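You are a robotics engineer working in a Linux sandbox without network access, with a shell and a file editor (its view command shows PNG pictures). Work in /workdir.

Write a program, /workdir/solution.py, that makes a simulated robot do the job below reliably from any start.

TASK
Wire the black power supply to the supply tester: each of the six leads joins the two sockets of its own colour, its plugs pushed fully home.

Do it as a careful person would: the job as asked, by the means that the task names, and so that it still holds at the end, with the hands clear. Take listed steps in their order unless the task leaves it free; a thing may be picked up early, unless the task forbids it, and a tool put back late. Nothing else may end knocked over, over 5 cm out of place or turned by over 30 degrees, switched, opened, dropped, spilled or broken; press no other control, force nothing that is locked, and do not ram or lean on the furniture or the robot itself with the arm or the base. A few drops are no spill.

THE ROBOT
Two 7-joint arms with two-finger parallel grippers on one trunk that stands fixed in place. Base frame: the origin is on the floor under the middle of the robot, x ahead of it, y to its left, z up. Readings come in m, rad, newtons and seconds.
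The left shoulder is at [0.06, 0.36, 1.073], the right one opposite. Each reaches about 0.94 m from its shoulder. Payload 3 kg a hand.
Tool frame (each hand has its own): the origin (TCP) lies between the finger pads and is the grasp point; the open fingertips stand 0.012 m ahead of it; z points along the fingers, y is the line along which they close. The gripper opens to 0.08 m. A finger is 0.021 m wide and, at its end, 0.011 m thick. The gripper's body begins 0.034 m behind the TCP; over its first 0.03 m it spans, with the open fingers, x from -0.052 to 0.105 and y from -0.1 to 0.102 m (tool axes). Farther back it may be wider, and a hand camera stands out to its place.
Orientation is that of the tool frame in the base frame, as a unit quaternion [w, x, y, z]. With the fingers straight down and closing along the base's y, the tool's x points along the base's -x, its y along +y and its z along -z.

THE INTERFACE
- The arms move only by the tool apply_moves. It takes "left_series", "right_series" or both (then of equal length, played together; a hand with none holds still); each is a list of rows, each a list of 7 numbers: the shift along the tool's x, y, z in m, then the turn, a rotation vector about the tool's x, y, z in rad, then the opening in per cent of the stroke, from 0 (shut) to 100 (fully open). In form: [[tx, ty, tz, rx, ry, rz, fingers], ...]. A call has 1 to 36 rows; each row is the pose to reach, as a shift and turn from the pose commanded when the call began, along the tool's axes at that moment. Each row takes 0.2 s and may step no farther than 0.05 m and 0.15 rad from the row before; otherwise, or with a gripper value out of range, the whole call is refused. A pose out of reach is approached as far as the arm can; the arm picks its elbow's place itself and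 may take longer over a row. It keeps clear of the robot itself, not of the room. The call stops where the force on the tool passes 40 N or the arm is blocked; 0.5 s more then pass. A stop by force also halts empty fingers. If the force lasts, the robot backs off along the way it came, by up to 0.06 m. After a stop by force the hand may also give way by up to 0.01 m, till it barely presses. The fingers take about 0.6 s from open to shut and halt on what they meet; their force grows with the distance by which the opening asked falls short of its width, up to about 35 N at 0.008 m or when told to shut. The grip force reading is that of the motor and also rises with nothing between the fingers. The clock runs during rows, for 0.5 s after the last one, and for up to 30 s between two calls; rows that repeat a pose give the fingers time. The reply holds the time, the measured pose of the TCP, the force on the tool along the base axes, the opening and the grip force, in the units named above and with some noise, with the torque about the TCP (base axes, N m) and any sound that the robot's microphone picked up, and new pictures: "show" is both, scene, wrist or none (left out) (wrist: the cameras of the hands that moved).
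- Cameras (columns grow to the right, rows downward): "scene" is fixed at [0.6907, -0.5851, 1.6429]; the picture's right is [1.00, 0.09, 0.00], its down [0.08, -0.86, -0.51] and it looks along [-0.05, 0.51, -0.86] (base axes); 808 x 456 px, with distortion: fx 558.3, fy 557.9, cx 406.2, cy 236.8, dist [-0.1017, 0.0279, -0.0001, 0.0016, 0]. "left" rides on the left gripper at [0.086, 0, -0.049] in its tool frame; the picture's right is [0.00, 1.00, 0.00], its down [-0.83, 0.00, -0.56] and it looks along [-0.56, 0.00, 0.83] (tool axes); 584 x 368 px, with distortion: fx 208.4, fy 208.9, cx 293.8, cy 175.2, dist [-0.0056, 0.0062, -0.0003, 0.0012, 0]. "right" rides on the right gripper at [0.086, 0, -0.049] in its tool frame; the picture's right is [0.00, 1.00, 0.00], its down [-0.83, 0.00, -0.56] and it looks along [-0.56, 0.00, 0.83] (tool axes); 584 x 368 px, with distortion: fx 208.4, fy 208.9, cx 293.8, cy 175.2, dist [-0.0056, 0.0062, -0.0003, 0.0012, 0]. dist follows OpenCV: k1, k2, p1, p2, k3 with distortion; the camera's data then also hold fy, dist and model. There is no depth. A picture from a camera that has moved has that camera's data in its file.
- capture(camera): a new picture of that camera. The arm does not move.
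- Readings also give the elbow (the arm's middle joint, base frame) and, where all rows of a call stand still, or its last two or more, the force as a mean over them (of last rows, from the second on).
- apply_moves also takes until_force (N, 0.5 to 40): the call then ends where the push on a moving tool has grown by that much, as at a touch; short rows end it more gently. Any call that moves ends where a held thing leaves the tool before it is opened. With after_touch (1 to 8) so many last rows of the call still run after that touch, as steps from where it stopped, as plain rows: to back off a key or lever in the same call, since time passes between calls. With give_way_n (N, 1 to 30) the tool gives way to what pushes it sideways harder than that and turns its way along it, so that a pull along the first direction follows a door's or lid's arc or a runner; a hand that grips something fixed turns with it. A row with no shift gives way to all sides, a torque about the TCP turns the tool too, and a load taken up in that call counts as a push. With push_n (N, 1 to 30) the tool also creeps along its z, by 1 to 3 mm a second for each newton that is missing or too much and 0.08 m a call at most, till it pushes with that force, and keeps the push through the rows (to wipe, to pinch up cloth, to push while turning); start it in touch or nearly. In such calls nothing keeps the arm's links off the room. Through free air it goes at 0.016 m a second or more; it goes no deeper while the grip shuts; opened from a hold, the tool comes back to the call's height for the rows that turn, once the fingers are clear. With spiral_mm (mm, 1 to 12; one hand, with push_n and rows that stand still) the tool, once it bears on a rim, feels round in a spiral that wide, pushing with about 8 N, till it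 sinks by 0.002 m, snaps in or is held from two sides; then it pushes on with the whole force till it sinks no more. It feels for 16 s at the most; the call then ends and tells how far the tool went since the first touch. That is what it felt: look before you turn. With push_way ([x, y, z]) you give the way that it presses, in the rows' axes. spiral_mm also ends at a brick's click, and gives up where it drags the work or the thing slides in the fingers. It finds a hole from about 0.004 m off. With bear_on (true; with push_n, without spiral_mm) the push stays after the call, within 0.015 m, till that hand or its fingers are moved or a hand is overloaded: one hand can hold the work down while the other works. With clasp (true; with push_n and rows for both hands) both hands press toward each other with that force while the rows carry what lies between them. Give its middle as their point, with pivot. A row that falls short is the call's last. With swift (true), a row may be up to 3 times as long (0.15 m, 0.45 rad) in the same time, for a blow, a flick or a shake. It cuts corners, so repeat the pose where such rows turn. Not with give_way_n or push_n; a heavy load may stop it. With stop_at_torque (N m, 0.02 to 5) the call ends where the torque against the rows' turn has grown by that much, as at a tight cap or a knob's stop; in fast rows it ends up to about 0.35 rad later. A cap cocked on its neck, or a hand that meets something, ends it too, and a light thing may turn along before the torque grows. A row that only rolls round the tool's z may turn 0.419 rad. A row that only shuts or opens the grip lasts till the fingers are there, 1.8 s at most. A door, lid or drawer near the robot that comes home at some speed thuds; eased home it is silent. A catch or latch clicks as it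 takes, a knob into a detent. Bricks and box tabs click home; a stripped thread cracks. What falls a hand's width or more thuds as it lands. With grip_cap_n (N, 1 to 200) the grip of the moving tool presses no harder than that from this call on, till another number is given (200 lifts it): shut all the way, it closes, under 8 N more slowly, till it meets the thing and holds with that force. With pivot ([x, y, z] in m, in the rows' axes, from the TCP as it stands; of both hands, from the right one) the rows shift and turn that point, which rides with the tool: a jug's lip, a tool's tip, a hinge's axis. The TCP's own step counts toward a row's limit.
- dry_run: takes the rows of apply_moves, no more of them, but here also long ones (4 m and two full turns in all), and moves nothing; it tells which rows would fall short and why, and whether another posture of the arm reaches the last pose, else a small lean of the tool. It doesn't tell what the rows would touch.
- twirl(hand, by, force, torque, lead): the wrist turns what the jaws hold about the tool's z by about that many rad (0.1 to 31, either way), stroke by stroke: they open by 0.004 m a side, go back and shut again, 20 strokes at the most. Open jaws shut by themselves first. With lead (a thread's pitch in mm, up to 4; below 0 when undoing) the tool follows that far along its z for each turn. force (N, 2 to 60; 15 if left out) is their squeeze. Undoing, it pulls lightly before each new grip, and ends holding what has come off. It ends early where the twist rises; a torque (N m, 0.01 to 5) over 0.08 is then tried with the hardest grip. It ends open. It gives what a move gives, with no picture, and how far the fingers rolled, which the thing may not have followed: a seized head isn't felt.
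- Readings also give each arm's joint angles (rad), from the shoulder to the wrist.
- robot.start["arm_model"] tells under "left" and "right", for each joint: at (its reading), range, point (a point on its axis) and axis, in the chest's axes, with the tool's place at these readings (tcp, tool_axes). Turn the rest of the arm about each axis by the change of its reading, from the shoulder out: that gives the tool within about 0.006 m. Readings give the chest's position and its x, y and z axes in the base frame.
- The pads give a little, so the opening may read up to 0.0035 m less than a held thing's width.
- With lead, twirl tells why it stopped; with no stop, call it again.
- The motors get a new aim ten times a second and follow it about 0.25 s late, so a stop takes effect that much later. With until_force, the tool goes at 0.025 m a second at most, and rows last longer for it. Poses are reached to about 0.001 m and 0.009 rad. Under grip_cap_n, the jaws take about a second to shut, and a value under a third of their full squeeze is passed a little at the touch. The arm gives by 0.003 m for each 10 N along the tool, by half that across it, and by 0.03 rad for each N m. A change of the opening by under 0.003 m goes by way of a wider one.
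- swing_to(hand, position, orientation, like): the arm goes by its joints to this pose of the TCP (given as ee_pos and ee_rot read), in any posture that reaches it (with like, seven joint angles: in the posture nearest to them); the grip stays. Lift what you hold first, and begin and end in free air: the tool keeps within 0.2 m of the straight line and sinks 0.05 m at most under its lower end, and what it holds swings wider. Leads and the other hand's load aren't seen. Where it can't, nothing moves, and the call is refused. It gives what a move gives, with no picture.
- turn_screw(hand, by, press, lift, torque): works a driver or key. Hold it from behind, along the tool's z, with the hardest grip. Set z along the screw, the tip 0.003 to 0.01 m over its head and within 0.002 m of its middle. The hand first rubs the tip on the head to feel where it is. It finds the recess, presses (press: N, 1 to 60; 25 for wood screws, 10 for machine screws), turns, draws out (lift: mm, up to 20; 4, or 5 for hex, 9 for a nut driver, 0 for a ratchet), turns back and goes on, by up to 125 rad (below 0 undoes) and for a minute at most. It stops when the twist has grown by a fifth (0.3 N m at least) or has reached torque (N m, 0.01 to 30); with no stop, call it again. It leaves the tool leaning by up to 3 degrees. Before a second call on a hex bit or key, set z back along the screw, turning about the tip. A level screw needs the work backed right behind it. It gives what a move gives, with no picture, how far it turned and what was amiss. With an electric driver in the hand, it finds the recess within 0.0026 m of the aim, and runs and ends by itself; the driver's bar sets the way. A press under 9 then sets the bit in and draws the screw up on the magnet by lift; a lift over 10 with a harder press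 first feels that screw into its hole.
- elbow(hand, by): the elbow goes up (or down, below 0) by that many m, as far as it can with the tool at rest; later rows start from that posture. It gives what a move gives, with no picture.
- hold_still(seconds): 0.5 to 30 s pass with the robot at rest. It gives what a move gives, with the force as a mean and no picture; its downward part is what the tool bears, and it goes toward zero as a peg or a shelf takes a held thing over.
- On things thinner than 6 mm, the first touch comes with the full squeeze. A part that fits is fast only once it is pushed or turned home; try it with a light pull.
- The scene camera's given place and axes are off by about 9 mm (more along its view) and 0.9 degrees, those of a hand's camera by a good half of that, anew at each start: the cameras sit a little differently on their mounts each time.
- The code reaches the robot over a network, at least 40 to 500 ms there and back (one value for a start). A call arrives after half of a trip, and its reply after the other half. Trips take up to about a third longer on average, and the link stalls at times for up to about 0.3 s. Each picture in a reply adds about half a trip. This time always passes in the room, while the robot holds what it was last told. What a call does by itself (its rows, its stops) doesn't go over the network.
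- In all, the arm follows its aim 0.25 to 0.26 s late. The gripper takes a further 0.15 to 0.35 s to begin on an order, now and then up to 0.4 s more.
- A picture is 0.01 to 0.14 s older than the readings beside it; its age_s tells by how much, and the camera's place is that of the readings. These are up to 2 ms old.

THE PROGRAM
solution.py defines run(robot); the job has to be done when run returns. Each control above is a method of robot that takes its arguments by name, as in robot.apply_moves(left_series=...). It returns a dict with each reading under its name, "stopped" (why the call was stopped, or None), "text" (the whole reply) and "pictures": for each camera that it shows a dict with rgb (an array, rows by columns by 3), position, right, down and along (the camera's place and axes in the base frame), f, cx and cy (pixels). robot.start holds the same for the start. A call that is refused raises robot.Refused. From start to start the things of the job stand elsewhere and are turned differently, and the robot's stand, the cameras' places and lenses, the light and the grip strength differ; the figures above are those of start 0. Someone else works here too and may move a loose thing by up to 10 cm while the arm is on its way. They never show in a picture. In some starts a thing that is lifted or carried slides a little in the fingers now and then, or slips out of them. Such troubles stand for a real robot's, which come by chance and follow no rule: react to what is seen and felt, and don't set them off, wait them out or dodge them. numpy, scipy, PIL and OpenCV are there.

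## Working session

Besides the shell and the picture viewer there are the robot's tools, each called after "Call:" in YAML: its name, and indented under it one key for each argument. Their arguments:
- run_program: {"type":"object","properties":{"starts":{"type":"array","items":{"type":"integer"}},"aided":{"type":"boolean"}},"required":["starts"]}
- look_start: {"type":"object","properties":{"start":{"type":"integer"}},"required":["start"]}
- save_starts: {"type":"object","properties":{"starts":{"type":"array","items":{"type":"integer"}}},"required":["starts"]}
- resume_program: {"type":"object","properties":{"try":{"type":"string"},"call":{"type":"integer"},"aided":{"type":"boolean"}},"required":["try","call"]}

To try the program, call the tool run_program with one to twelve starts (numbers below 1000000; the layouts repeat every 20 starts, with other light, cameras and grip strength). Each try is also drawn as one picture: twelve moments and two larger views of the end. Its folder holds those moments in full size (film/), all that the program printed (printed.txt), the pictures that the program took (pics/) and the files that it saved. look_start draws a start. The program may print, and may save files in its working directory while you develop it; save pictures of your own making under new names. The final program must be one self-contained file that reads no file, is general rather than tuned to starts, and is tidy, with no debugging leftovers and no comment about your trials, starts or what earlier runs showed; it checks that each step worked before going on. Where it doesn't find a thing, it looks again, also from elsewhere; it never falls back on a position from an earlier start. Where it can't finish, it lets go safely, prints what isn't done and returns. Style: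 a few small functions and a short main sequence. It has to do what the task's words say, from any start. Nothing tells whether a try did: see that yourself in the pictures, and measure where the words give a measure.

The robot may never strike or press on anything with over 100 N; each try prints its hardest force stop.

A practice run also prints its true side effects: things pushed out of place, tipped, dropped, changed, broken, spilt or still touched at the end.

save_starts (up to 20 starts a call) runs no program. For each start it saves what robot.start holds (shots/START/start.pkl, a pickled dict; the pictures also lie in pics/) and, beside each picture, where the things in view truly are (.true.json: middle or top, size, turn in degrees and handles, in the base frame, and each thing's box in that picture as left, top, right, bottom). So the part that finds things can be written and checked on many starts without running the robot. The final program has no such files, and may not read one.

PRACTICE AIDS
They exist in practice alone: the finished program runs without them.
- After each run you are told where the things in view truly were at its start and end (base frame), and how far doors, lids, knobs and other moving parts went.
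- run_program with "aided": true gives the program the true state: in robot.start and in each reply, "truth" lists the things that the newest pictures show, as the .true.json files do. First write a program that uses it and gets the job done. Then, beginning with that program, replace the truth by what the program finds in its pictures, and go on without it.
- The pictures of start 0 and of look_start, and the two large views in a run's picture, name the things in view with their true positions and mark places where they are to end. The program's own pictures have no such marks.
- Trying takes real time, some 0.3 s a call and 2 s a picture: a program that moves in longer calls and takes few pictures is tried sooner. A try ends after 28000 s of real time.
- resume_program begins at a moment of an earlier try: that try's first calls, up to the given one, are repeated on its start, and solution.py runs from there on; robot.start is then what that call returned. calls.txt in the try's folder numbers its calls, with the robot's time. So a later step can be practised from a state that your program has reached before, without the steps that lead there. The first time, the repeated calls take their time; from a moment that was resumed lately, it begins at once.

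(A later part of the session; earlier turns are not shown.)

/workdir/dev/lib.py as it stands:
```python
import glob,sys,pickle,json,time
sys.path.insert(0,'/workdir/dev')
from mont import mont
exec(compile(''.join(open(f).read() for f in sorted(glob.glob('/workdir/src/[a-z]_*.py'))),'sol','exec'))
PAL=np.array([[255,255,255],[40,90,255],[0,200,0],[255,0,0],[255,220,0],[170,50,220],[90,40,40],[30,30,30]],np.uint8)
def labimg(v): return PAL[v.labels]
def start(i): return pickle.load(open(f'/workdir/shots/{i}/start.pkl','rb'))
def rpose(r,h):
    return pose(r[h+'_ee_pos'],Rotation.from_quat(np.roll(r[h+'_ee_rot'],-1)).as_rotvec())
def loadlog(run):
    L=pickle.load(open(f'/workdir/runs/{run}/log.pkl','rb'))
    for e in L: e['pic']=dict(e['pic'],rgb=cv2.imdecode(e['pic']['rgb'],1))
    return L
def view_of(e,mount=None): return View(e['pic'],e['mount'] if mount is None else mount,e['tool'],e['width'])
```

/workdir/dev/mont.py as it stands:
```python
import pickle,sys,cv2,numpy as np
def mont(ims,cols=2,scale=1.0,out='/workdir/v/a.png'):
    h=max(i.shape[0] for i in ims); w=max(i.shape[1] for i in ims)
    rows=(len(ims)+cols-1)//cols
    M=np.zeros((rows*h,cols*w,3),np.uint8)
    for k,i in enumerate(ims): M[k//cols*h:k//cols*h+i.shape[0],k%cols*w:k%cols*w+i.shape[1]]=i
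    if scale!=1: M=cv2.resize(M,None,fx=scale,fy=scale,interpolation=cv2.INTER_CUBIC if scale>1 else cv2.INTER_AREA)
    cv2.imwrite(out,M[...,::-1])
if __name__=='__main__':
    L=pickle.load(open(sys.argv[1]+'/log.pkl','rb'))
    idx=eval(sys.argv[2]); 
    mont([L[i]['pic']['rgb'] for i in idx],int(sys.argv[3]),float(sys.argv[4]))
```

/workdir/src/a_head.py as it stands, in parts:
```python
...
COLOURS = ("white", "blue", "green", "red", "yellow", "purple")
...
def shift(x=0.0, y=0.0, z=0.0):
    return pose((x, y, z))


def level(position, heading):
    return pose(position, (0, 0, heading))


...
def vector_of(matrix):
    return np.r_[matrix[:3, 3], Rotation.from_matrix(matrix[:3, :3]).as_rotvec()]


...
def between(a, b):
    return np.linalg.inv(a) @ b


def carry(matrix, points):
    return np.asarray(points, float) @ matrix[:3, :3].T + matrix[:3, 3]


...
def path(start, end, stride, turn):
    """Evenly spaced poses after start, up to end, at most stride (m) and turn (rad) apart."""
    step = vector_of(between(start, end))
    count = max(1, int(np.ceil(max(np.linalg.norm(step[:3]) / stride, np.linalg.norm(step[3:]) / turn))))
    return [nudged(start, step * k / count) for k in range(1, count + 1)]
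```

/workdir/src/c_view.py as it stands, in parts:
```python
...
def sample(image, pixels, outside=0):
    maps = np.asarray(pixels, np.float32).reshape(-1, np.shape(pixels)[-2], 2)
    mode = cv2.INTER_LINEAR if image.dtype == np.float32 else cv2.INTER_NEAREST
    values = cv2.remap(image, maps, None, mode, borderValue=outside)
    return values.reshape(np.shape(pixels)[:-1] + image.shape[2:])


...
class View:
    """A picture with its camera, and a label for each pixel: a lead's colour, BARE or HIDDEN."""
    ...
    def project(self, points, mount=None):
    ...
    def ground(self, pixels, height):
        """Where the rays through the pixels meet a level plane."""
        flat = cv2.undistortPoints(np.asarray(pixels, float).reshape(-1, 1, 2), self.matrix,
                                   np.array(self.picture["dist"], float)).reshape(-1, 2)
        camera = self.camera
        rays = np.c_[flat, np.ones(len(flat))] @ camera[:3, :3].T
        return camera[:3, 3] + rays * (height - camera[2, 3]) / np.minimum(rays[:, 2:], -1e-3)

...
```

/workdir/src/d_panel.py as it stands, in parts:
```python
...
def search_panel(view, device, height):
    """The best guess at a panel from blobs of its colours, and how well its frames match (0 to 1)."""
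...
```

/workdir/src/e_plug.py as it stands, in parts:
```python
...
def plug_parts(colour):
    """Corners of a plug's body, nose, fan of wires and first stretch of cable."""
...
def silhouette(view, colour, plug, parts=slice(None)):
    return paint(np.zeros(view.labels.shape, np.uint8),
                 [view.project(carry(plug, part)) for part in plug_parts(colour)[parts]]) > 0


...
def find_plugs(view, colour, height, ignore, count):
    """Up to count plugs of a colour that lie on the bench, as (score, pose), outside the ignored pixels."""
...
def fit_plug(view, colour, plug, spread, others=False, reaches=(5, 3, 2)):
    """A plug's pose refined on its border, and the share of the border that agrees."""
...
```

View /workdir/v/a.png

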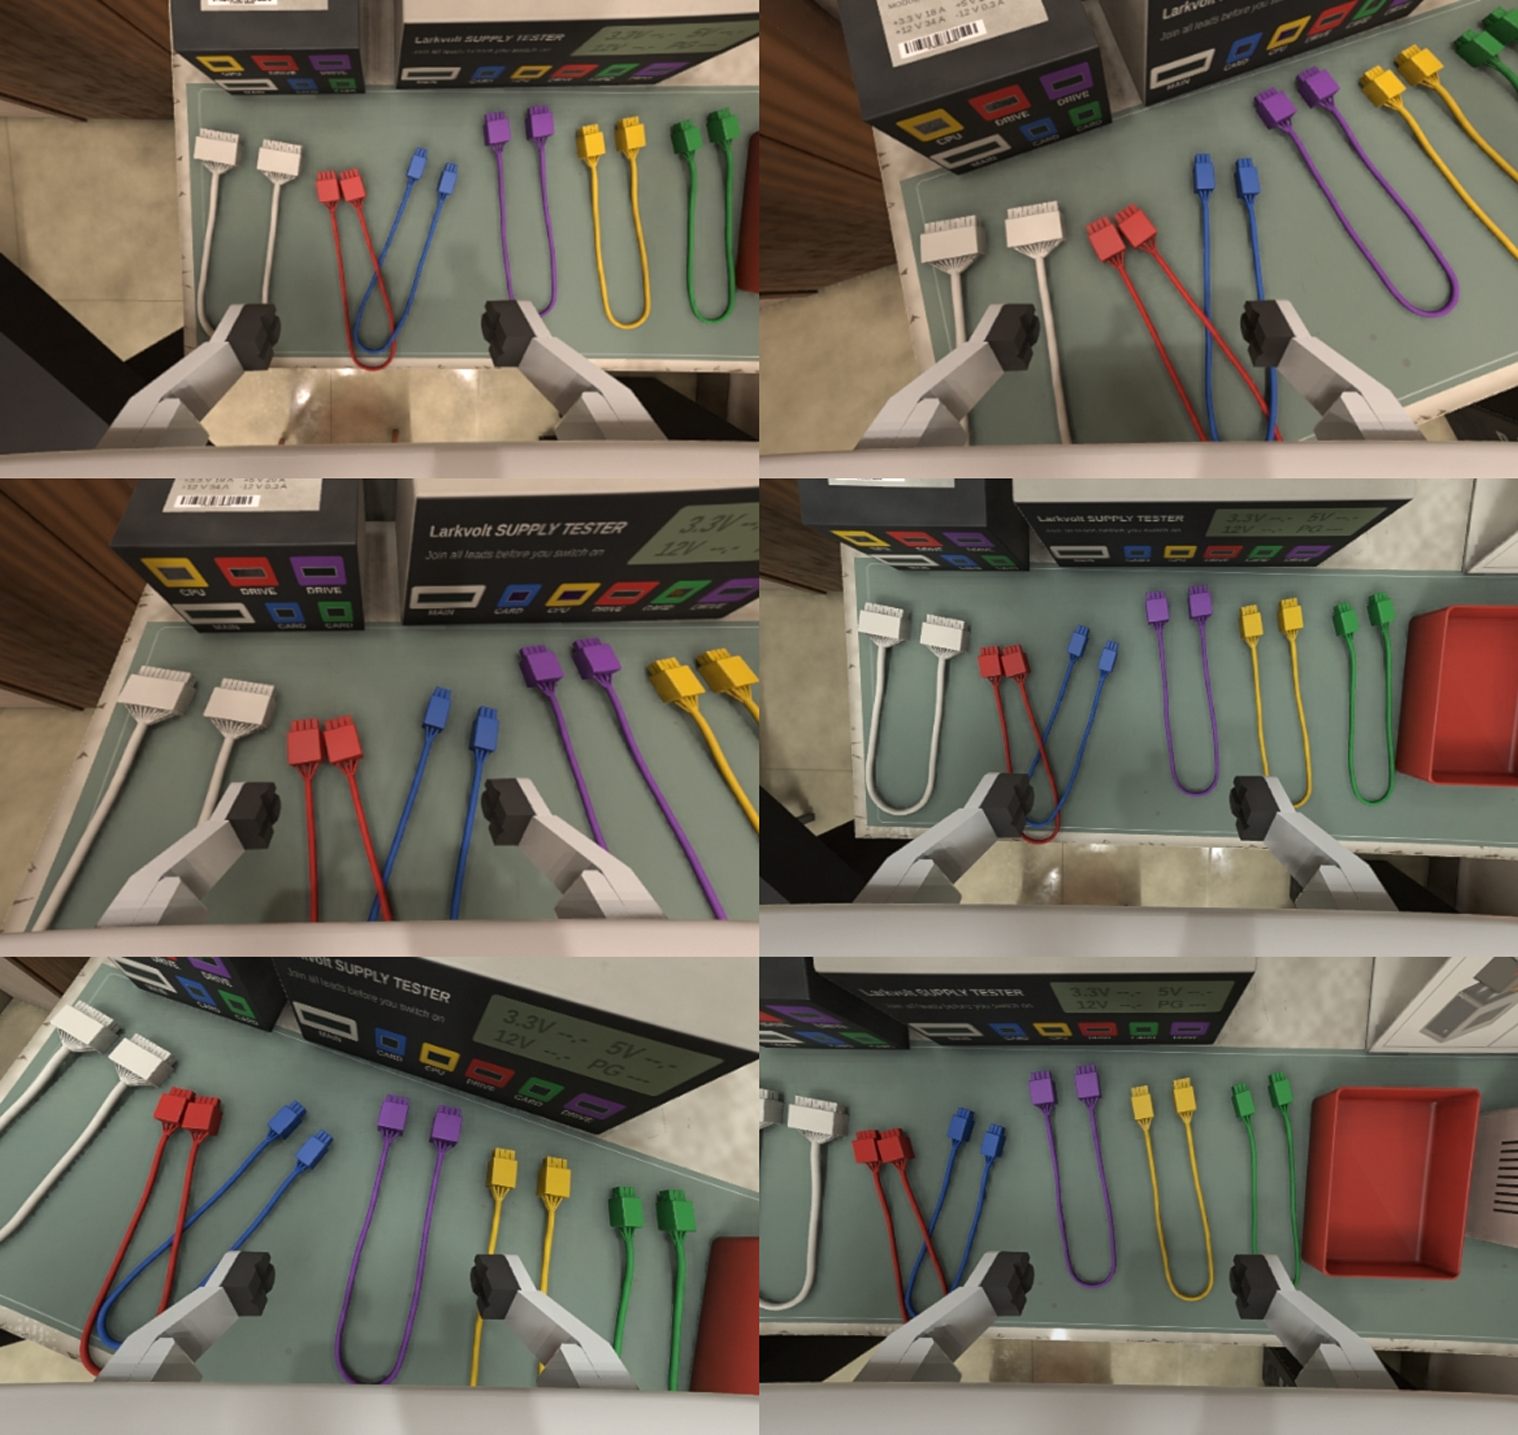

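```bash
cd /workdir; cat >> dev/lib.py <<'E'
def truth_plugs(truth,colour):
    return [level(t['centre'],np.radians(t['yaw']+90))@shift(0.0125) for t in truth if t['name']==colour+' plug']
def draw_plug(img,v,colour,plug,k=1,col=(0,255,255)):
    for part in plug_parts(colour):
        h=cv2.convexHull(np.round((v.project(carry(plug,part))*k+(k-1)/2)*16).astype(np.int32))
        cv2.polylines(img,[h],True,col,1,cv2.LINE_AA,4)
E
cat > dev/t4.py <<'E'
from lib import *
np.set_printoptions(suppress=True,linewidth=200)
for run,idx in (('005_start0',(2,3,7,11)),):
  L=loadlog(run)
  for i in idx:
    v=view_of(L[i])
    T=level((0.786,-0.075,0.74),0.808)
    yy,xx=np.mgrid[:368,:584]
    g=carry(np.linalg.inv(T),v.ground(np.c_[xx.ravel(),yy.ravel()],0.7475)).reshape(368,584,3)
    ign=(g[...,0]>-0.003)|(g[...,0]<-0.28)|(g[...,1]>0.39)|(g[...,1]<-0.27)
    for c in COLOURS:
        t0=time.time()
        F=find_plugs(v,c,0.74,ign,2)
        out=[]
        for k,(s,p) in enumerate(F):
            oth=np.zeros(ign.shape,bool)
            for j,(s2,p2) in enumerate(F):
                if j!=k: oth|=silhouette(v,c,p2)
            q,a=fit_plug(v,c,p,[0.003,0.003,0.0003,0.02,0.02,0.1],oth)
            tp=truth_plugs(L[i]['truth'],c)
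            if tp:
                t=min(tp,key=lambda t:np.linalg.norm(t[:3,3]-q[:3,3]))
                e=vector_of(between(t,q))
                out.append('s%.2f a%.2f %s %s'%(s,a,(e[:3]*1000).round(1),np.degrees(e[3:]).round(1)))
            else: out.append('s%.2f a%.2f'%(s,a))
        print(i,c,'%.1fs'%(time.time()-t0),' | '.join(out))
E
python3 dev/t4.py
```

```text
2 white 1.2s s0.92 a0.78 [0.6 1.1 0.3] [-1.6 -1.1 -0.7] | s0.89 a0.78 [1.1 0.5 0.4] [-2.3 -1.4 -0.8]
2 blue 0.6s s0.87 a0.96 [ 0.6 -0.1  0.4] [-2.   0.  -1.3] | s0.86 a0.90 [ 1.  -0.5  0.4] [-2.3 -0.  -2.5]
2 green 0.7s s0.79 a0.73 | s0.78 a0.74
2 red 0.6s s0.71 a0.88 [ 0.5  0.5 -0.6] [-0.1 -0.3 -1.6] | s0.76 a0.95 [0.5 0.  0.4] [ 0.5 -0.9  0.5]
2 yellow 0.9s s0.84 a0.95 [ 1.  -1.5  0.4] [ 0.2 -0.5  0.4] | s0.82 a0.95 [ 0.2 -1.2  0.4] [ 0.9 -0.2 -0.1]
2 purple 0.6s s0.74 a0.74 [ 0.7 -1.3  0.3] [-1.  -0.6 -1.9] | s0.73 a0.83 [ 0.9 -1.5  0.3] [-0.1 -0.6 -1. ]
3 white 0.8s s0.92 a0.73 [0.8 1.6 0.1] [-1.7  0.2 -1.6] | s0.90 a0.77 [1.2 1.7 0.2] [-4.5 -2.6 -1.4]
3 blue 0.7s s0.89 a0.95 [0.6 0.2 0.4] [-1.6 -0.1 -0.7] | s0.86 a0.99 [ 1.2 -0.1  0.3] [-3.  -0.2 -0. ]
3 green 0.5s s0.66 a0.70
3 red 0.6s s0.79 a0.80 [ 0.6 -0.1  0.3] [ 0.5 -0.6 -0.7] | s0.79 a0.70 [ 0.5  0.  -0.7] [-0.6 -0.6  0.3]
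3 yellow 0.6s s0.83 a0.91 [ 0.9 -1.4  0.4] [1.1 0.4 1.4] | s0.77 a0.89 [ 0.3 -1.   0.4] [ 1.8 -0.2  0. ]
3 purple 1.0s s0.75 a0.89 [ 0.9 -1.3  0.2] [ 1.7 -0.4 -1.3] | s0.74 a0.98 [ 1.  -1.7  0.2] [ 3.1 -0.4 -0.8]
7 white 0.6s s0.87 a0.81 [ 1.4 -1.8  0.5] [-1.3 -0.8 -0.7] | s0.77 a0.72 [ 2.2 -1.9  0.5] [-1.3 -0.5 -0.8]
7 blue 0.7s s0.88 a0.91 [ 1.6 -0.5  0.4] [ 3.1 -0.   0.4] | s0.84 a0.97 [ 1.3 -1.1  0.4] [ 2.6 -0.1  0.7]
7 green 0.8s s0.80 a0.89 | s0.78 a0.79
7 red 1.0s s0.66 a0.96 [ 0.7 -1.4 -0.6] [ 0.1  0.  -1.1] | s0.68 a0.98 [ 0.9 -2.4  0.5] [ 0.2 -0.3 -0. ]
7 yellow 0.6s s0.87 a0.99 [-0.1 -1.2  0.3] [-1.2 -0.8  0.1] | s0.86 a0.96 [ 0.8 -1.8  0.3] [-2.2 -0.7  0. ]
7 purple 0.5s s0.76 a0.91 [ 0.4 -2.3  0.4] [-3.1 -0.2 -2.5] | s0.74 a0.69 [ 0.4 -2.5  0.4] [-1.8 -0.1 -4.2]
11 white 0.5s s0.86 a0.84 [ 1.6 -2.2  0.5] [-1.2 -1.1 -0.4]
11 blue 1.0s s0.86 a1.00 [ 1.9 -1.3  0.4] [ 1.8 -0.3  0.8] | s0.84 a0.98 [ 1.2 -1.4  0.4] [ 1.4 -0.5  0.9]
11 green 0.6s s0.81 a0.99 | s0.79 a0.98
11 red 0.6s s0.62 a0.67 [ 0.6 -3.1  0.5] [ 0.1 -0.6 -0.1] | s0.57 a0.32 [-241.7 -405.9   -0.5] [ -0.4   0.3 165. ]
11 yellow 0.7s s0.90 a0.97 [ 0.6 -2.   0.4] [-1.  -0.5 -1.6] | s0.89 a0.93 [-0.1 -1.9  0.3] [-3.1 -0.5 -1.5]
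11 purple 0.7s s0.76 a0.66 [ 0.1 -1.9  0.4] [ 2.5 -0.1  2.6] | s0.75 a0.64 [ 0.2 -1.5  0.3] [ 1.5 -0.4  3.9]
```

```bash
cd /workdir; cat > dev/t5.py <<'E'
from lib import *
np.set_printoptions(suppress=True,linewidth=200)
L=loadlog('005_start0')
print({t['name']:t['size'] for t in L[2]['truth'] if 'plug' in t['name']})
ims=[]
T=level((0.786,-0.075,0.74),0.808)
for i,cs in ((3,('white','red','blue')),(5,('red','purple','white')),(9,('purple','yellow','green'))):
    v=view_of(L[i])
    yy,xx=np.mgrid[:368,:584]
    g=carry(np.linalg.inv(T),v.ground(np.c_[xx.ravel(),yy.ravel()],0.7475)).reshape(368,584,3)
    ign=(g[...,0]>-0.003)|(g[...,0]<-0.28)|(g[...,1]>0.39)|(g[...,1]<-0.27)
    for c in cs:
        F=find_plugs(v,c,0.74,ign,2); k=7
        img=cv2.resize(L[i]['pic']['rgb'],None,fx=k,fy=k,interpolation=cv2.INTER_CUBIC)
        for n,(s,p) in enumerate(F):
            oth=np.zeros(ign.shape,bool)
            for j,(s2,p2) in enumerate(F):
                if j!=n: oth|=silhouette(v,c,p2)
            q,a=fit_plug(v,c,p,[0.003,0.003,0.0003,0.02,0.02,0.1],oth)
            if n==0: draw_plug(img,v,c,q,k)
        x,y=(v.project(np.mean([carry(p,(-0.015,0,0)) for s,p in F],0))*k).astype(int)
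        ims.append(img[max(0,y-230):y+230,max(0,x-300):x+300])
mont(ims,3,1)
E
python3 dev/t5.py
```

```text
{'white plug': [0.045, 0.015, 0.043], 'red plug': [0.023, 0.015, 0.043], 'blue plug': [0.016, 0.015, 0.043], 'purple plug': [0.023, 0.015, 0.043], 'yellow plug': [0.02, 0.015, 0.043]}
```

View /workdir/v/a.png

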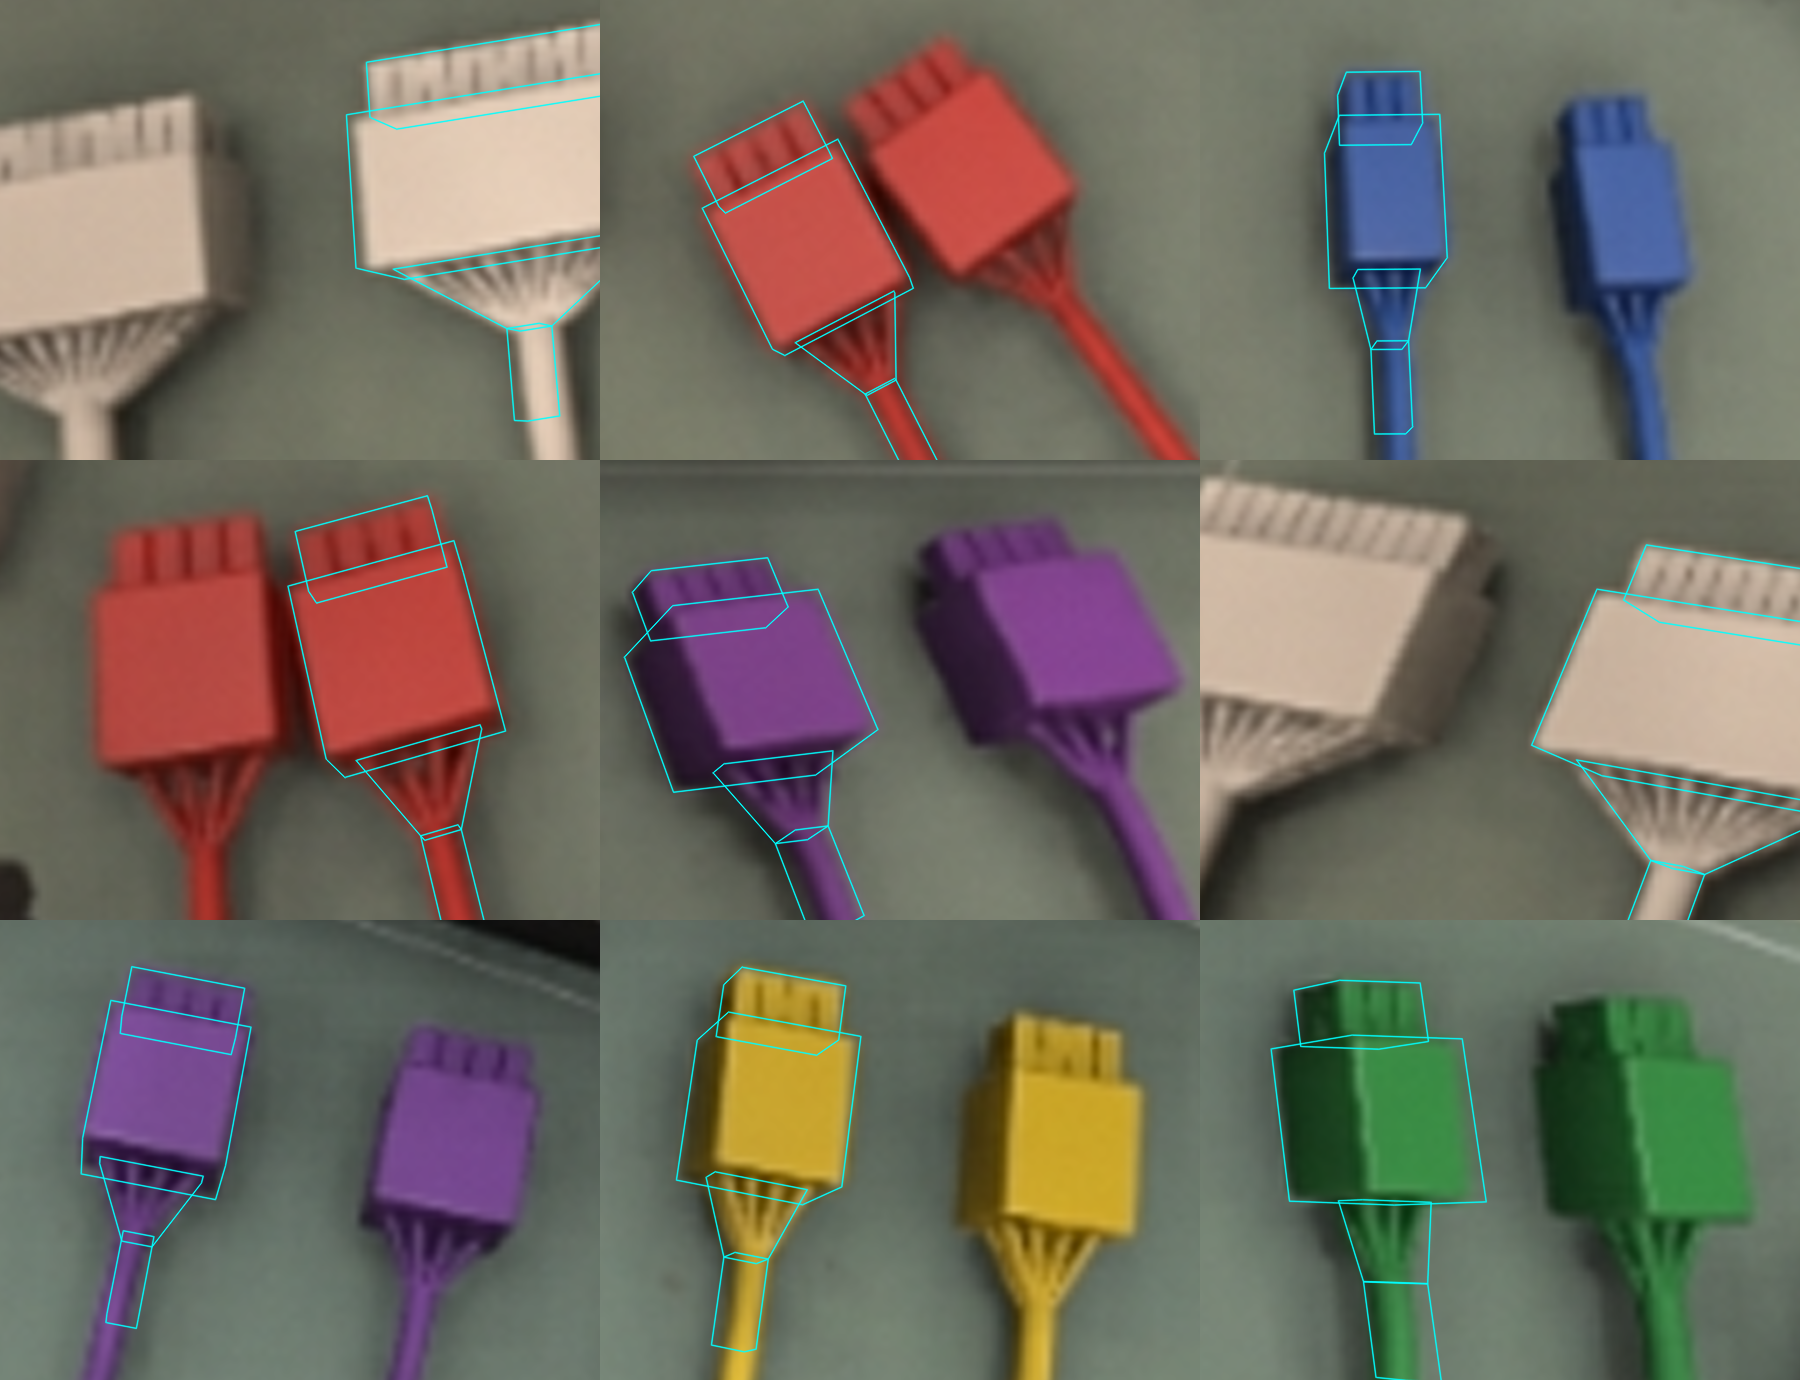

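```bash
cd /workdir; cat > dev/t6.py <<'E'
from lib import *
np.set_printoptions(suppress=True,linewidth=200)
L=loadlog('005_start0')
T=level((0.7865,-0.0755,0.74),0.807)
ims=[]
for z in (0.03,0.04,0.05):
  for i in (7,11,10):
    v=view_of(L[i])
    x,y=np.meshgrid(np.arange(0.02,-0.25,-0.001),np.arange(-0.15,-0.45,-0.001),indexing='ij')
    ims.append(sample(L[i]['pic']['rgb'].astype(np.float32),v.project(carry(T,np.dstack([x,y,0*x+z])))).astype(np.uint8))
    im=ims[-1]
    im[::50,:]=255; im[:,::50]=255
mont(ims,3,1.7)
E
python3 dev/t6.py
```

```text
(no output)
```

View /workdir/v/a.png

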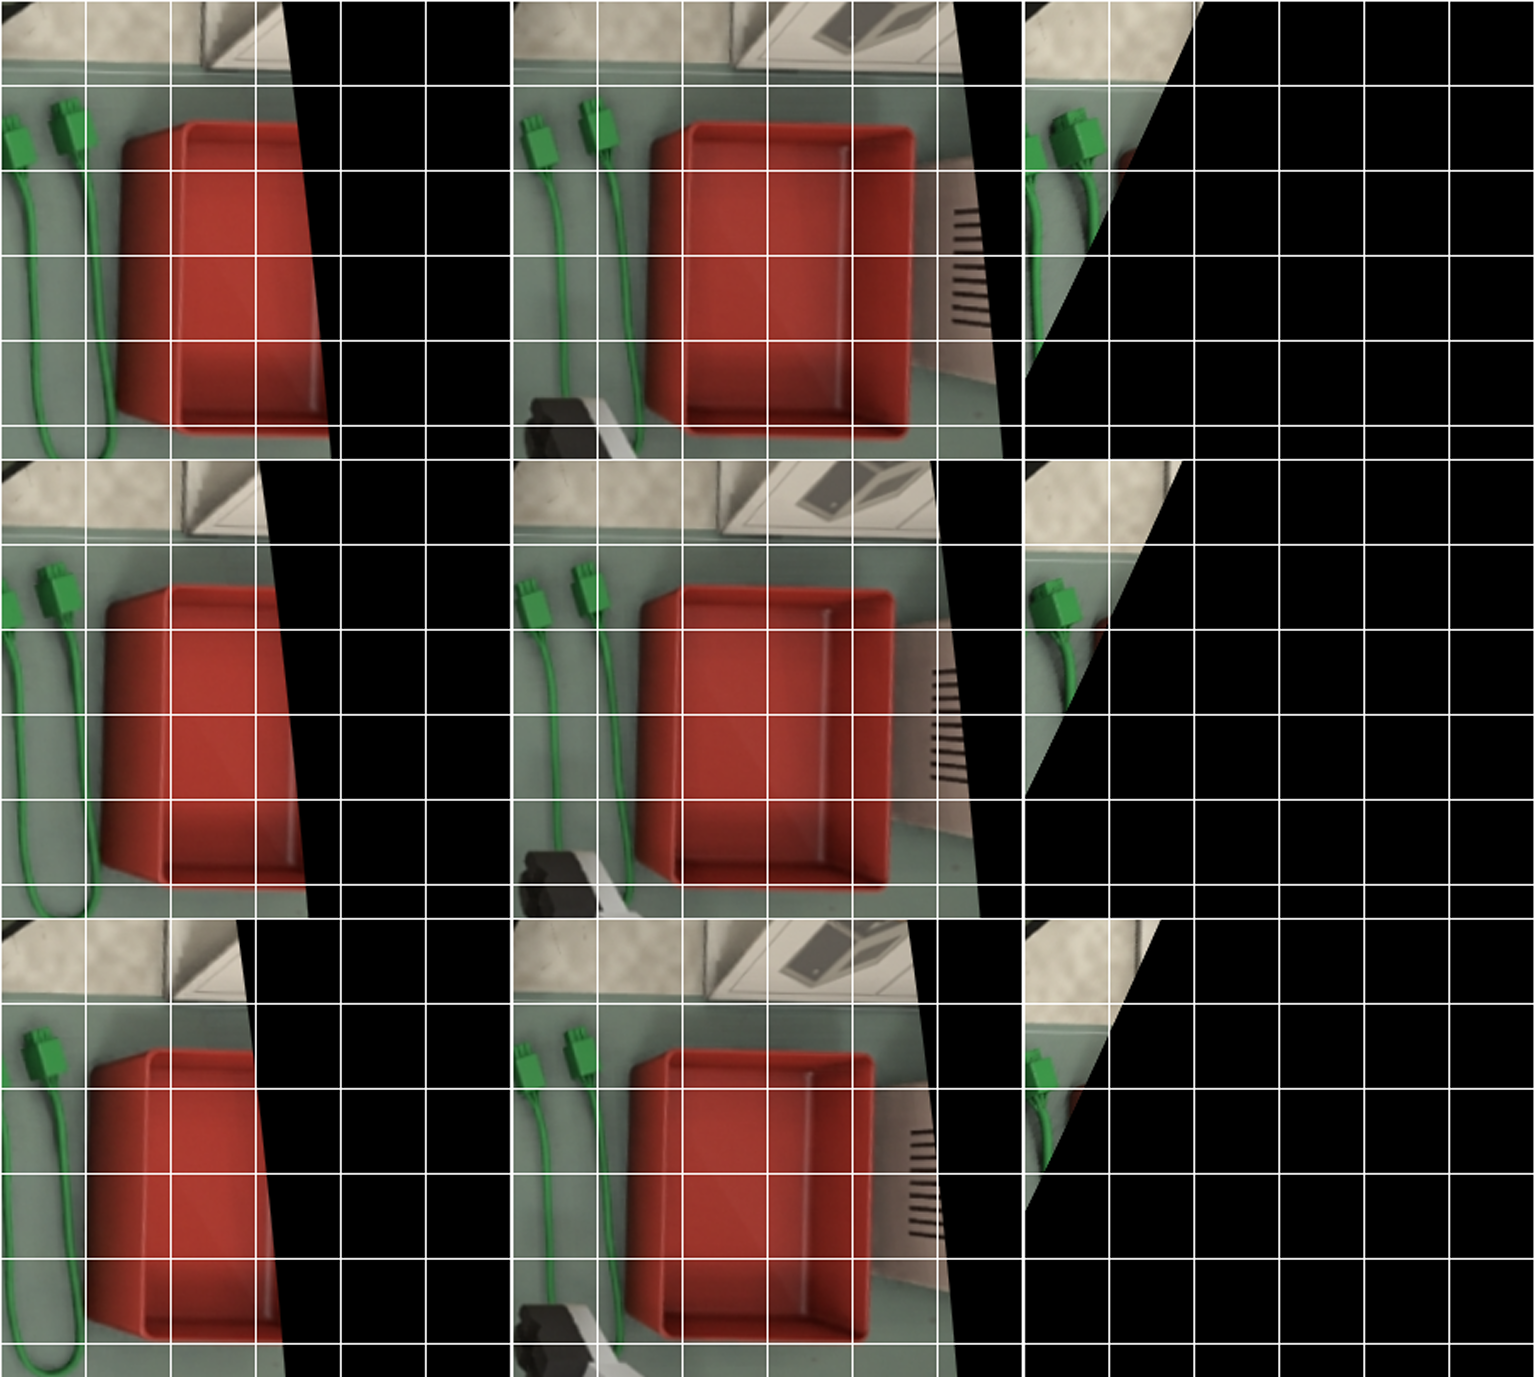

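```bash
cd /workdir; python3 - <<'E'
import pickle,cv2,sys,numpy as np
sys.path.insert(0,'dev')
from mont import mont
import glob
print(sorted(glob.glob('runs/004_start0/pics/*.png')))
print(open('runs/004_start0/calls.txt').read()[:1500])
fs=sorted(glob.glob('runs/004_start0/pics/*left.png'))
mont([cv2.imread(f)[...,::-1] for f in fs[-9:]],3,1)
E
cut -c1-260 runs/004_start0/printed.txt | tail -30
```

```text
['runs/004_start0/pics/079_left.png', 'runs/004_start0/pics/090_left.png', 'runs/004_start0/pics/093_left.png']
1 1.4 s apply_moves
2 6.6 s apply_moves
3 8.3 s apply_moves
4 8.8 s capture
5 10.4 s apply_moves
6 12.3 s apply_moves
7 14.2 s apply_moves
8 14.7 s capture
9 16.6 s apply_moves
10 17.1 s capture
11 19.7 s apply_moves
12 20.0 s capture
13 22.6 s apply_moves
14 23.0 s capture
15 24.9 s apply_moves
16 25.2 s capture
17 31.4 s apply_moves
18 31.6 s capture
19 34.0 s apply_moves
20 35.3 s apply_moves
21 35.7 s capture
22 37.6 s apply_moves
23 37.9 s capture
24 40.0 s apply_moves
25 40.5 s capture
26 42.0 s apply_moves
27 43.8 s apply_moves
28 45.7 s apply_moves
29 46.2 s capture
30 48.0 s apply_moves
31 48.4 s capture
32 50.6 s apply_moves
33 50.9 s capture
34 53.4 s apply_moves
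35 53.9 s capture
36 55.7 s apply_moves
37 57.1 s apply_moves
38 58.7 s apply_moves
39 60.2 s apply_moves
40 61.8 s apply_moves
41 63.1 s apply_moves
42 64.6 s apply_moves
43 66.2 s apply_moves
44 67.8 s apply_moves
45 69.2 s apply_moves
46 70.8 s apply_moves
47 72.4 s apply_moves
48 73.9 s apply_moves
49 75.3 s apply_moves
50 76.8 s apply_moves
51 78.5 s apply_moves
52 80.0 s apply_moves
53 81.6 s apply_moves
54 83.2 s apply_moves
55 84.8 s apply_moves
56 86.3 s apply_moves
57 87.9 s apply_moves
58 89.5 s apply_moves
59 91.1 s apply_moves
60 92.7 s apply_moves
61 94.2 s apply_moves
62 95.8 s apply_moves
63 96.2 s capture
64 98.0 s apply_moves
65 99.6 s apply_moves
66 101.1 s apply_moves
67 102.8 s apply_moves
68 104.4 s apply_moves
69 106.5 s apply_moves
70 108.1 s apply_moves
71 109.5 s apply_moves
72 11
  k 6 depth 3.2 Fn -10.5 [-0.01, 0.05, 0.04] ['stopped', 'text', 'time', 'truth', 'pictures']
move left [0.5652 0.1253 0.7745] err mm [-1.5 -2.3  0.4] rot 0.003 F [-8.2, -6.7, 3.2] w 0.0438 stop None q [ 0.4  0.6  0.1  2.1 -1.1  0.6 -0.8] t 86.3
  k 8 depth 5.3 Fn -10.5 [0.02, 0.01, 0.05] ['stopped', 'text', 'time', 'truth', 'pictures']
   >> ['heard: snap']
move left [0.5666 0.1267 0.7745] err mm [-2.6 -3.1  0.2] rot 0.007 F [-11.3, -8.2, 3.2] w 0.0438 stop None q [ 0.4  0.6  0.1  2.1 -1.1  0.6 -0.9] t 87.9
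  k 10 depth 5.9 Fn -13.7 [0.0, 0.03, -0.03] ['stopped', 'text', 'time', 'heard', 'truth', 'pictures']
move left [0.568  0.1282 0.7745] err mm [-3.9 -4.4  0.2] rot 0.010 F [-11.0, -11.5, 2.2] w 0.0438 stop None q [ 0.4  0.6  0.1  2.1 -1.1  0.6 -0.9] t 89.5
  k 12 depth 6.1 Fn -15.9 [0.02, 0.04, -0.11] ['stopped', 'text', 'time', 'truth', 'pictures']
move left [0.5694 0.1296 0.7745] err mm [-3.5 -6.1  0.1] rot 0.014 F [-12.5, -12.9, 2.0] w 0.0438 stop None q [ 0.4  0.6  0.1  2.1 -1.1  0.6 -0.9] t 91.1
  k 14 depth 7.2 Fn -18.0 [-0.02, 0.08, -0.23] ['stopped', 'text', 'time', 'truth', 'pictures']
move left [0.5707 0.1311 0.7745] err mm [-4.5 -7.6  0.1] rot 0.018 F [-14.6, -16.3, 1.5] w 0.0438 stop None q [ 0.4  0.6  0.1  2.1 -1.1  0.6 -0.9] t 92.7
  k 16 depth 7.4 Fn -21.9 [-0.02, 0.07, -0.23] ['stopped', 'text', 'time', 'truth', 'pictures']
move left [0.5721 0.1325 0.7745] err mm [-5.5 -9.2 -0.1] rot 0.015 F [-16.3, -17.3, 4.3] w 0.0438 stop None q [ 0.4  0.6  0.1  2.1 -1.1  0.6 -0.9] t 94.2
  k 18 depth 7.5 Fn -23.8 [0.03, 0.01, -0.13] ['stopped', 'text', 'time', 'truth', 'pictures']
move left [0.5735 0.134  0.7745] err mm [ -6.5 -10.9  -0.1] rot 0.014 F [-21.2, -20.7, 3.2] w 0.0438 stop None q [ 0.4  0.6  0.1  2.1 -1.1  0.6 -0.9] t 95.8
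  k 20 depth 7.6 Fn -29.6 [0.01, 0.05, 0.04] ['stopped', 'text', 'time', 'truth', 'pictures']
move left [0.567  0.1231 0.7744] err mm [ 0.  -0.2 -0.2] rot 0.008 F [-6.3, -4.6, 2.2] w 0.0438 stop None q [ 0.4  0.6  0.1  2.1 -1.1  0.6 -0.9] t 98.0
  k 0 depth 7.5 Fn -7.7
move left [0.5663 0.1224 0.7744] err mm [ 0.7  0.5 -0.2] rot 0.007 F [-7.0, -3.0, 3.4] w 0.0438 stop None q [ 0.4  0.6  0.1  2.1 -1.1  0.6 -0.9] t 99.6
  k -1 depth 7.5 Fn -7.0
move left [0.5656 0.1217 0.7744] err mm [ 1.4  1.1 -0.2] rot 0.006 F [-6.3, -0.6, 4.2] w 0.0438 stop None q [ 0.4  0.6  0.1  2.1 -1.1  0.6 -0.9] t 101.1
  k -2 depth 7.4 Fn -4.8
move left [0.5649 0.1209 0.7744] err mm [ 2.1  1.9 -0.3] rot 0.006 F [-3.7, -1.0, 3.1] w 0.0438 stop None q [ 0.4  0.6  0.1  2.1 -1.1  0.6 -0.8] t 102.8
  k -3 depth 7.4 Fn -3.3
move left [0.5642 0.1202 0.7744] err mm [ 2.8  2.5 -0.2] rot 0.007 F [-1.6, 0.2, 2.4] w 0.0438 stop None q [ 0.4  0.6  0.1  2.1 -1.1  0.6 -0.8] t 104.4
  k -4 depth 7.4 Fn -1.0
move left [0.5642 0.1202 0.7744] err mm [ 2.9  2.3 -1.1] rot 0.010 F [-0.8, 0.2, 0.0] w 0.0561 stop None q [ 0.4  0.6  0.1  2.1 -1.1  0.6 -0.8] t 106.5
move left [0.5567 0.1122 0.8044] err mm [ 2.5  2.3 -1.2] rot 0.010 F [-0.1, 0.0, -0.2] w 0.0561 stop None q [ 0.4  0.5  0.1  2.2 -1.1  0.6 -0.9] t 108.1
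move left [0.5187 0.0724 0.8244] err mm [ 2.   1.7 -4. ] rot 0.011 F [0.8, 0.2, 0.0] w 0.0561 stop None q [ 0.5  0.4  0.2  2.2 -1.   0.7 -0.8] t 109.5
move left [0.5463 0.1014 0.9744] err mm [-0.2  2.1 -2.9] rot 0.008 F [0.5, -0.3, 0.2] w 0.0561 stop None q [ 0.4  0.1  0.2  2.2 -0.7  0.9 -1.2] t 112.0
```

```bash
cd /workdir; python3 - <<'E'
import pickle,cv2,sys,numpy as np
sys.path.insert(0,'dev')
from mont import mont
import glob
fs=sorted(glob.glob('runs/003_start0/pics/*left.png')); print(fs)
fs=fs[-5:]+sorted(glob.glob('runs/004_start0/pics/*left.png'))+sorted(glob.glob('runs/004_start0/film/*'))[3:4]
mont([cv2.imread(f)[:368,:584,::-1] for f in fs],3,1)
E
cat dev/e3.py | head -60
```

```text
['runs/003_start0/pics/000_left.png', 'runs/003_start0/pics/005_left.png', 'runs/003_start0/pics/010_left.png', 'runs/003_start0/pics/012_left.png', 'runs/003_start0/pics/015_left.png', 'runs/003_start0/pics/017_left.png', 'runs/003_start0/pics/020_left.png', 'runs/003_start0/pics/023_left.png', 'runs/003_start0/pics/026_left.png', 'runs/003_start0/pics/031_left.png', 'runs/003_start0/pics/036_left.png', 'runs/003_start0/pics/038_left.png', 'runs/003_start0/pics/041_left.png', 'runs/003_start0/pics/043_left.png', 'runs/003_start0/pics/066_left.png', 'runs/003_start0/pics/069_left.png']
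def vec(H): return np.array([np.cos(np.radians(H)),np.sin(np.radians(H)),0])
UP=np.array([0,0,1.])
def run(robot):
    g=Rig(robot); h='left'; n=vec(46.4); p0,R=g.pose(h); g.open[h]=0
    print(robot.start.keys())
    for k in range(2,40,2):
        r=g.move(h,p0+k*0.001*n,extra=2)
        print('  k',k,'depth %.1f'%((g.pose(h)[0]-p0)@n*1e3),'Fn %.1f'%(np.array(r[h+'_ft_force'])@n),r[h+'_ft_torque'],[k for k in r if not k.startswith(('left','right','chest'))])
        if np.linalg.norm(r[h+'_ft_force'])>28: break
    g.snap(h); p1=g.pose(h)[0]
    for k in (0,-1,-2,-3,-4):
        r=g.move(h,p1+k*0.001*n,extra=2)
        print('  k',k,'depth %.1f'%((g.pose(h)[0]-p0)@n*1e3),'Fn %.1f'%(np.array(r[h+'_ft_force'])@n))
    g.move(h,op=70,extra=3)
    g.move(h,p1-0.015*n+0.03*UP,step=0.015)
    g.move(h,p1-0.07*n+0.05*UP); g.snap(h)
    g.move(h,p1-0.03*n+0.2*UP); g.snap(h)
    g.save()
```

View /workdir/v/a.png

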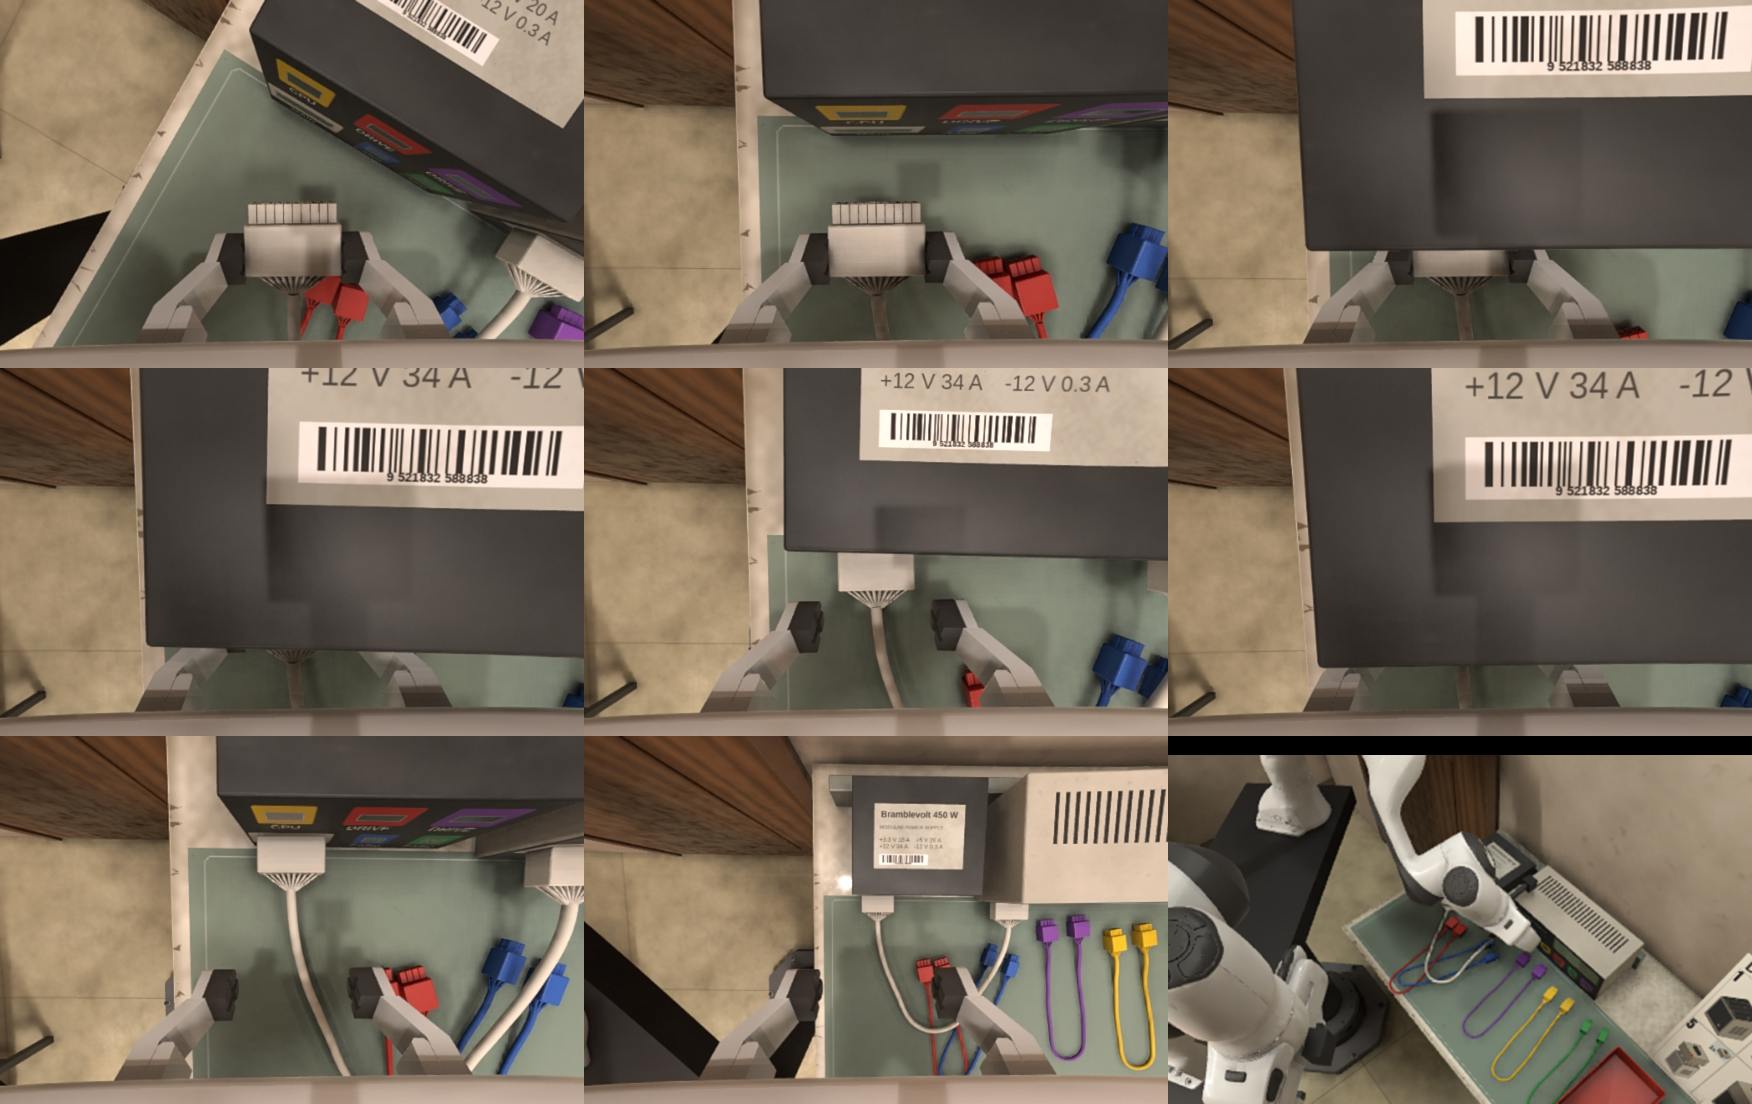

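```bash
cd /workdir; cat > dev/t7.py <<'E'
from lib import *
np.set_printoptions(suppress=True,linewidth=200,precision=3)
P={}
for i in range(20):
    s=start(i)
    v=View(s['pictures']['right'],tool=rpose(s,'right'))
    T,sc=search_panel(v,'tester',0.74)
    P[i]=T
    print(i,vector_of(T)[[0,1,5]],'shoulders',carry(np.linalg.inv(T),[(0.06,0.36,0),(0.06,-0.36,0)])[:,:2].ravel(),'hands',carry(np.linalg.inv(T),[s['left_ee_pos'],s['right_ee_pos']]).ravel(), np.array(s['chest position']))
pickle.dump(P,open('/workdir/dev/panels.pkl','wb'))
s=start(0); v=View(s['pictures']['scene'])
print(carry(np.linalg.inv(P[0]),v.ground([(243,92),(280,130),(322,160)],0)))
mont([start(i)['pictures'][c]['rgb'] for i in (0,13) for c in ('scene','left')],2,1.1)
E
python3 dev/t7.py
```

```text
0 [ 0.776 -0.079  0.803] shoulders [-0.182  0.82  -0.7    0.32 ] hands [-0.026  0.353  0.295 -0.391  0.02   0.374] [ 0.    -0.     1.073]
1 [ 0.771 -0.074  0.803] shoulders [-0.182  0.813 -0.7    0.313] hands [-0.026  0.342  0.319 -0.368  0.017  0.307] [-0.     0.     1.073]
2 [ 0.785 -0.127  0.733] shoulders [-0.213  0.847 -0.695  0.312] hands [-0.159  0.389  0.328 -0.311 -0.036  0.331] [-0.    -0.     1.073]
3 [ 0.683 -0.152  0.733] shoulders [-0.12   0.797 -0.602  0.262] hands [ 0.106  0.258  0.332 -0.332 -0.001  0.308] [ 0.    -0.     1.073]
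4 [ 0.705 -0.132  0.733] shoulders [-0.15   0.797 -0.632  0.262] hands [-0.102  0.33   0.341 -0.377  0.023  0.298] [0.    0.    1.073]
5 [ 0.703 -0.153  0.698] shoulders [-0.163  0.807 -0.625  0.255] hands [-0.05   0.281  0.399 -0.285 -0.007  0.31 ] [-0.     0.     1.073]
6 [ 0.79  -0.071  0.698] shoulders [-0.282  0.799 -0.745  0.248] hands [ 0.053  0.329  0.358 -0.379 -0.092  0.308] [ 0.    -0.     1.073]
7 [ 0.733 -0.122  0.803] shoulders [-0.121  0.819 -0.639  0.319] hands [ 0.021  0.236  0.394 -0.311 -0.073  0.383] [-0.     0.     1.073]
8 [ 0.708 -0.137  0.768] shoulders [-0.121  0.808 -0.621  0.29 ] hands [ 0.095  0.171  0.31  -0.301  0.065  0.343] [ 0.    -0.     1.073]
9 [ 0.784 -0.066  0.733] shoulders [-0.253  0.802 -0.735  0.267] hands [ 0.029  0.33   0.384 -0.356  0.071  0.357] [0.    0.    1.073]
10 [ 0.777 -0.15   0.733] shoulders [-0.191  0.858 -0.673  0.323] hands [-0.007  0.35   0.363 -0.371  0.112  0.32 ] [-0.    -0.     1.073]
11 [ 0.77  -0.137  0.733] shoulders [-0.196  0.844 -0.677  0.309] hands [ 0.053  0.278  0.38  -0.337  0.029  0.364] [0.    0.    1.073]
12 [ 0.784 -0.067  0.768] shoulders [-0.224  0.81  -0.724  0.292] hands [-0.078  0.388  0.337 -0.281 -0.059  0.359] [0.    0.    1.073]
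13 [0.6   0.387 1.606] shoulders [-0.008  0.54  -0.728  0.565] hands [ 0.057  0.307  0.4   -0.303  0.132  0.338] [0.    0.    1.073]
14 [ 0.729 -0.174  0.803] shoulders [-0.081  0.852 -0.599  0.352] hands [-0.062  0.387  0.315 -0.371  0.128  0.332] [0.    0.    1.073]
15 [ 0.78  -0.075  0.733] shoulders [-0.244  0.805 -0.726  0.27 ] hands [-0.056  0.311  0.294 -0.354 -0.083  0.296] [-0.    -0.     1.073]
16 [0.718 0.396 1.571] shoulders [-0.036  0.658 -0.756  0.658] hands [ 0.075  0.316  0.292 -0.32   0.188  0.381] [ 0.    -0.     1.073]
17 [ 0.715 -0.137  0.733] shoulders [-0.154  0.808 -0.636  0.273] hands [-0.102  0.347  0.333 -0.328 -0.009  0.333] [0.    0.    1.073]
18 [ 0.692 -0.137  0.803] shoulders [-0.082  0.8   -0.6    0.299] hands [ 0.084  0.168  0.384 -0.328 -0.033  0.399] [-0.    -0.     1.073]
19 [ 0.694 -0.138  0.698] shoulders [-0.165  0.789 -0.628  0.238] hands [ 0.036  0.277  0.33  -0.254 -0.039  0.307] [-0.     0.     1.073]
[[ 0.152  1.408 -0.74 ]
 [ 0.152  1.132 -0.74 ]
 [ 0.189  0.904 -0.74 ]]
```

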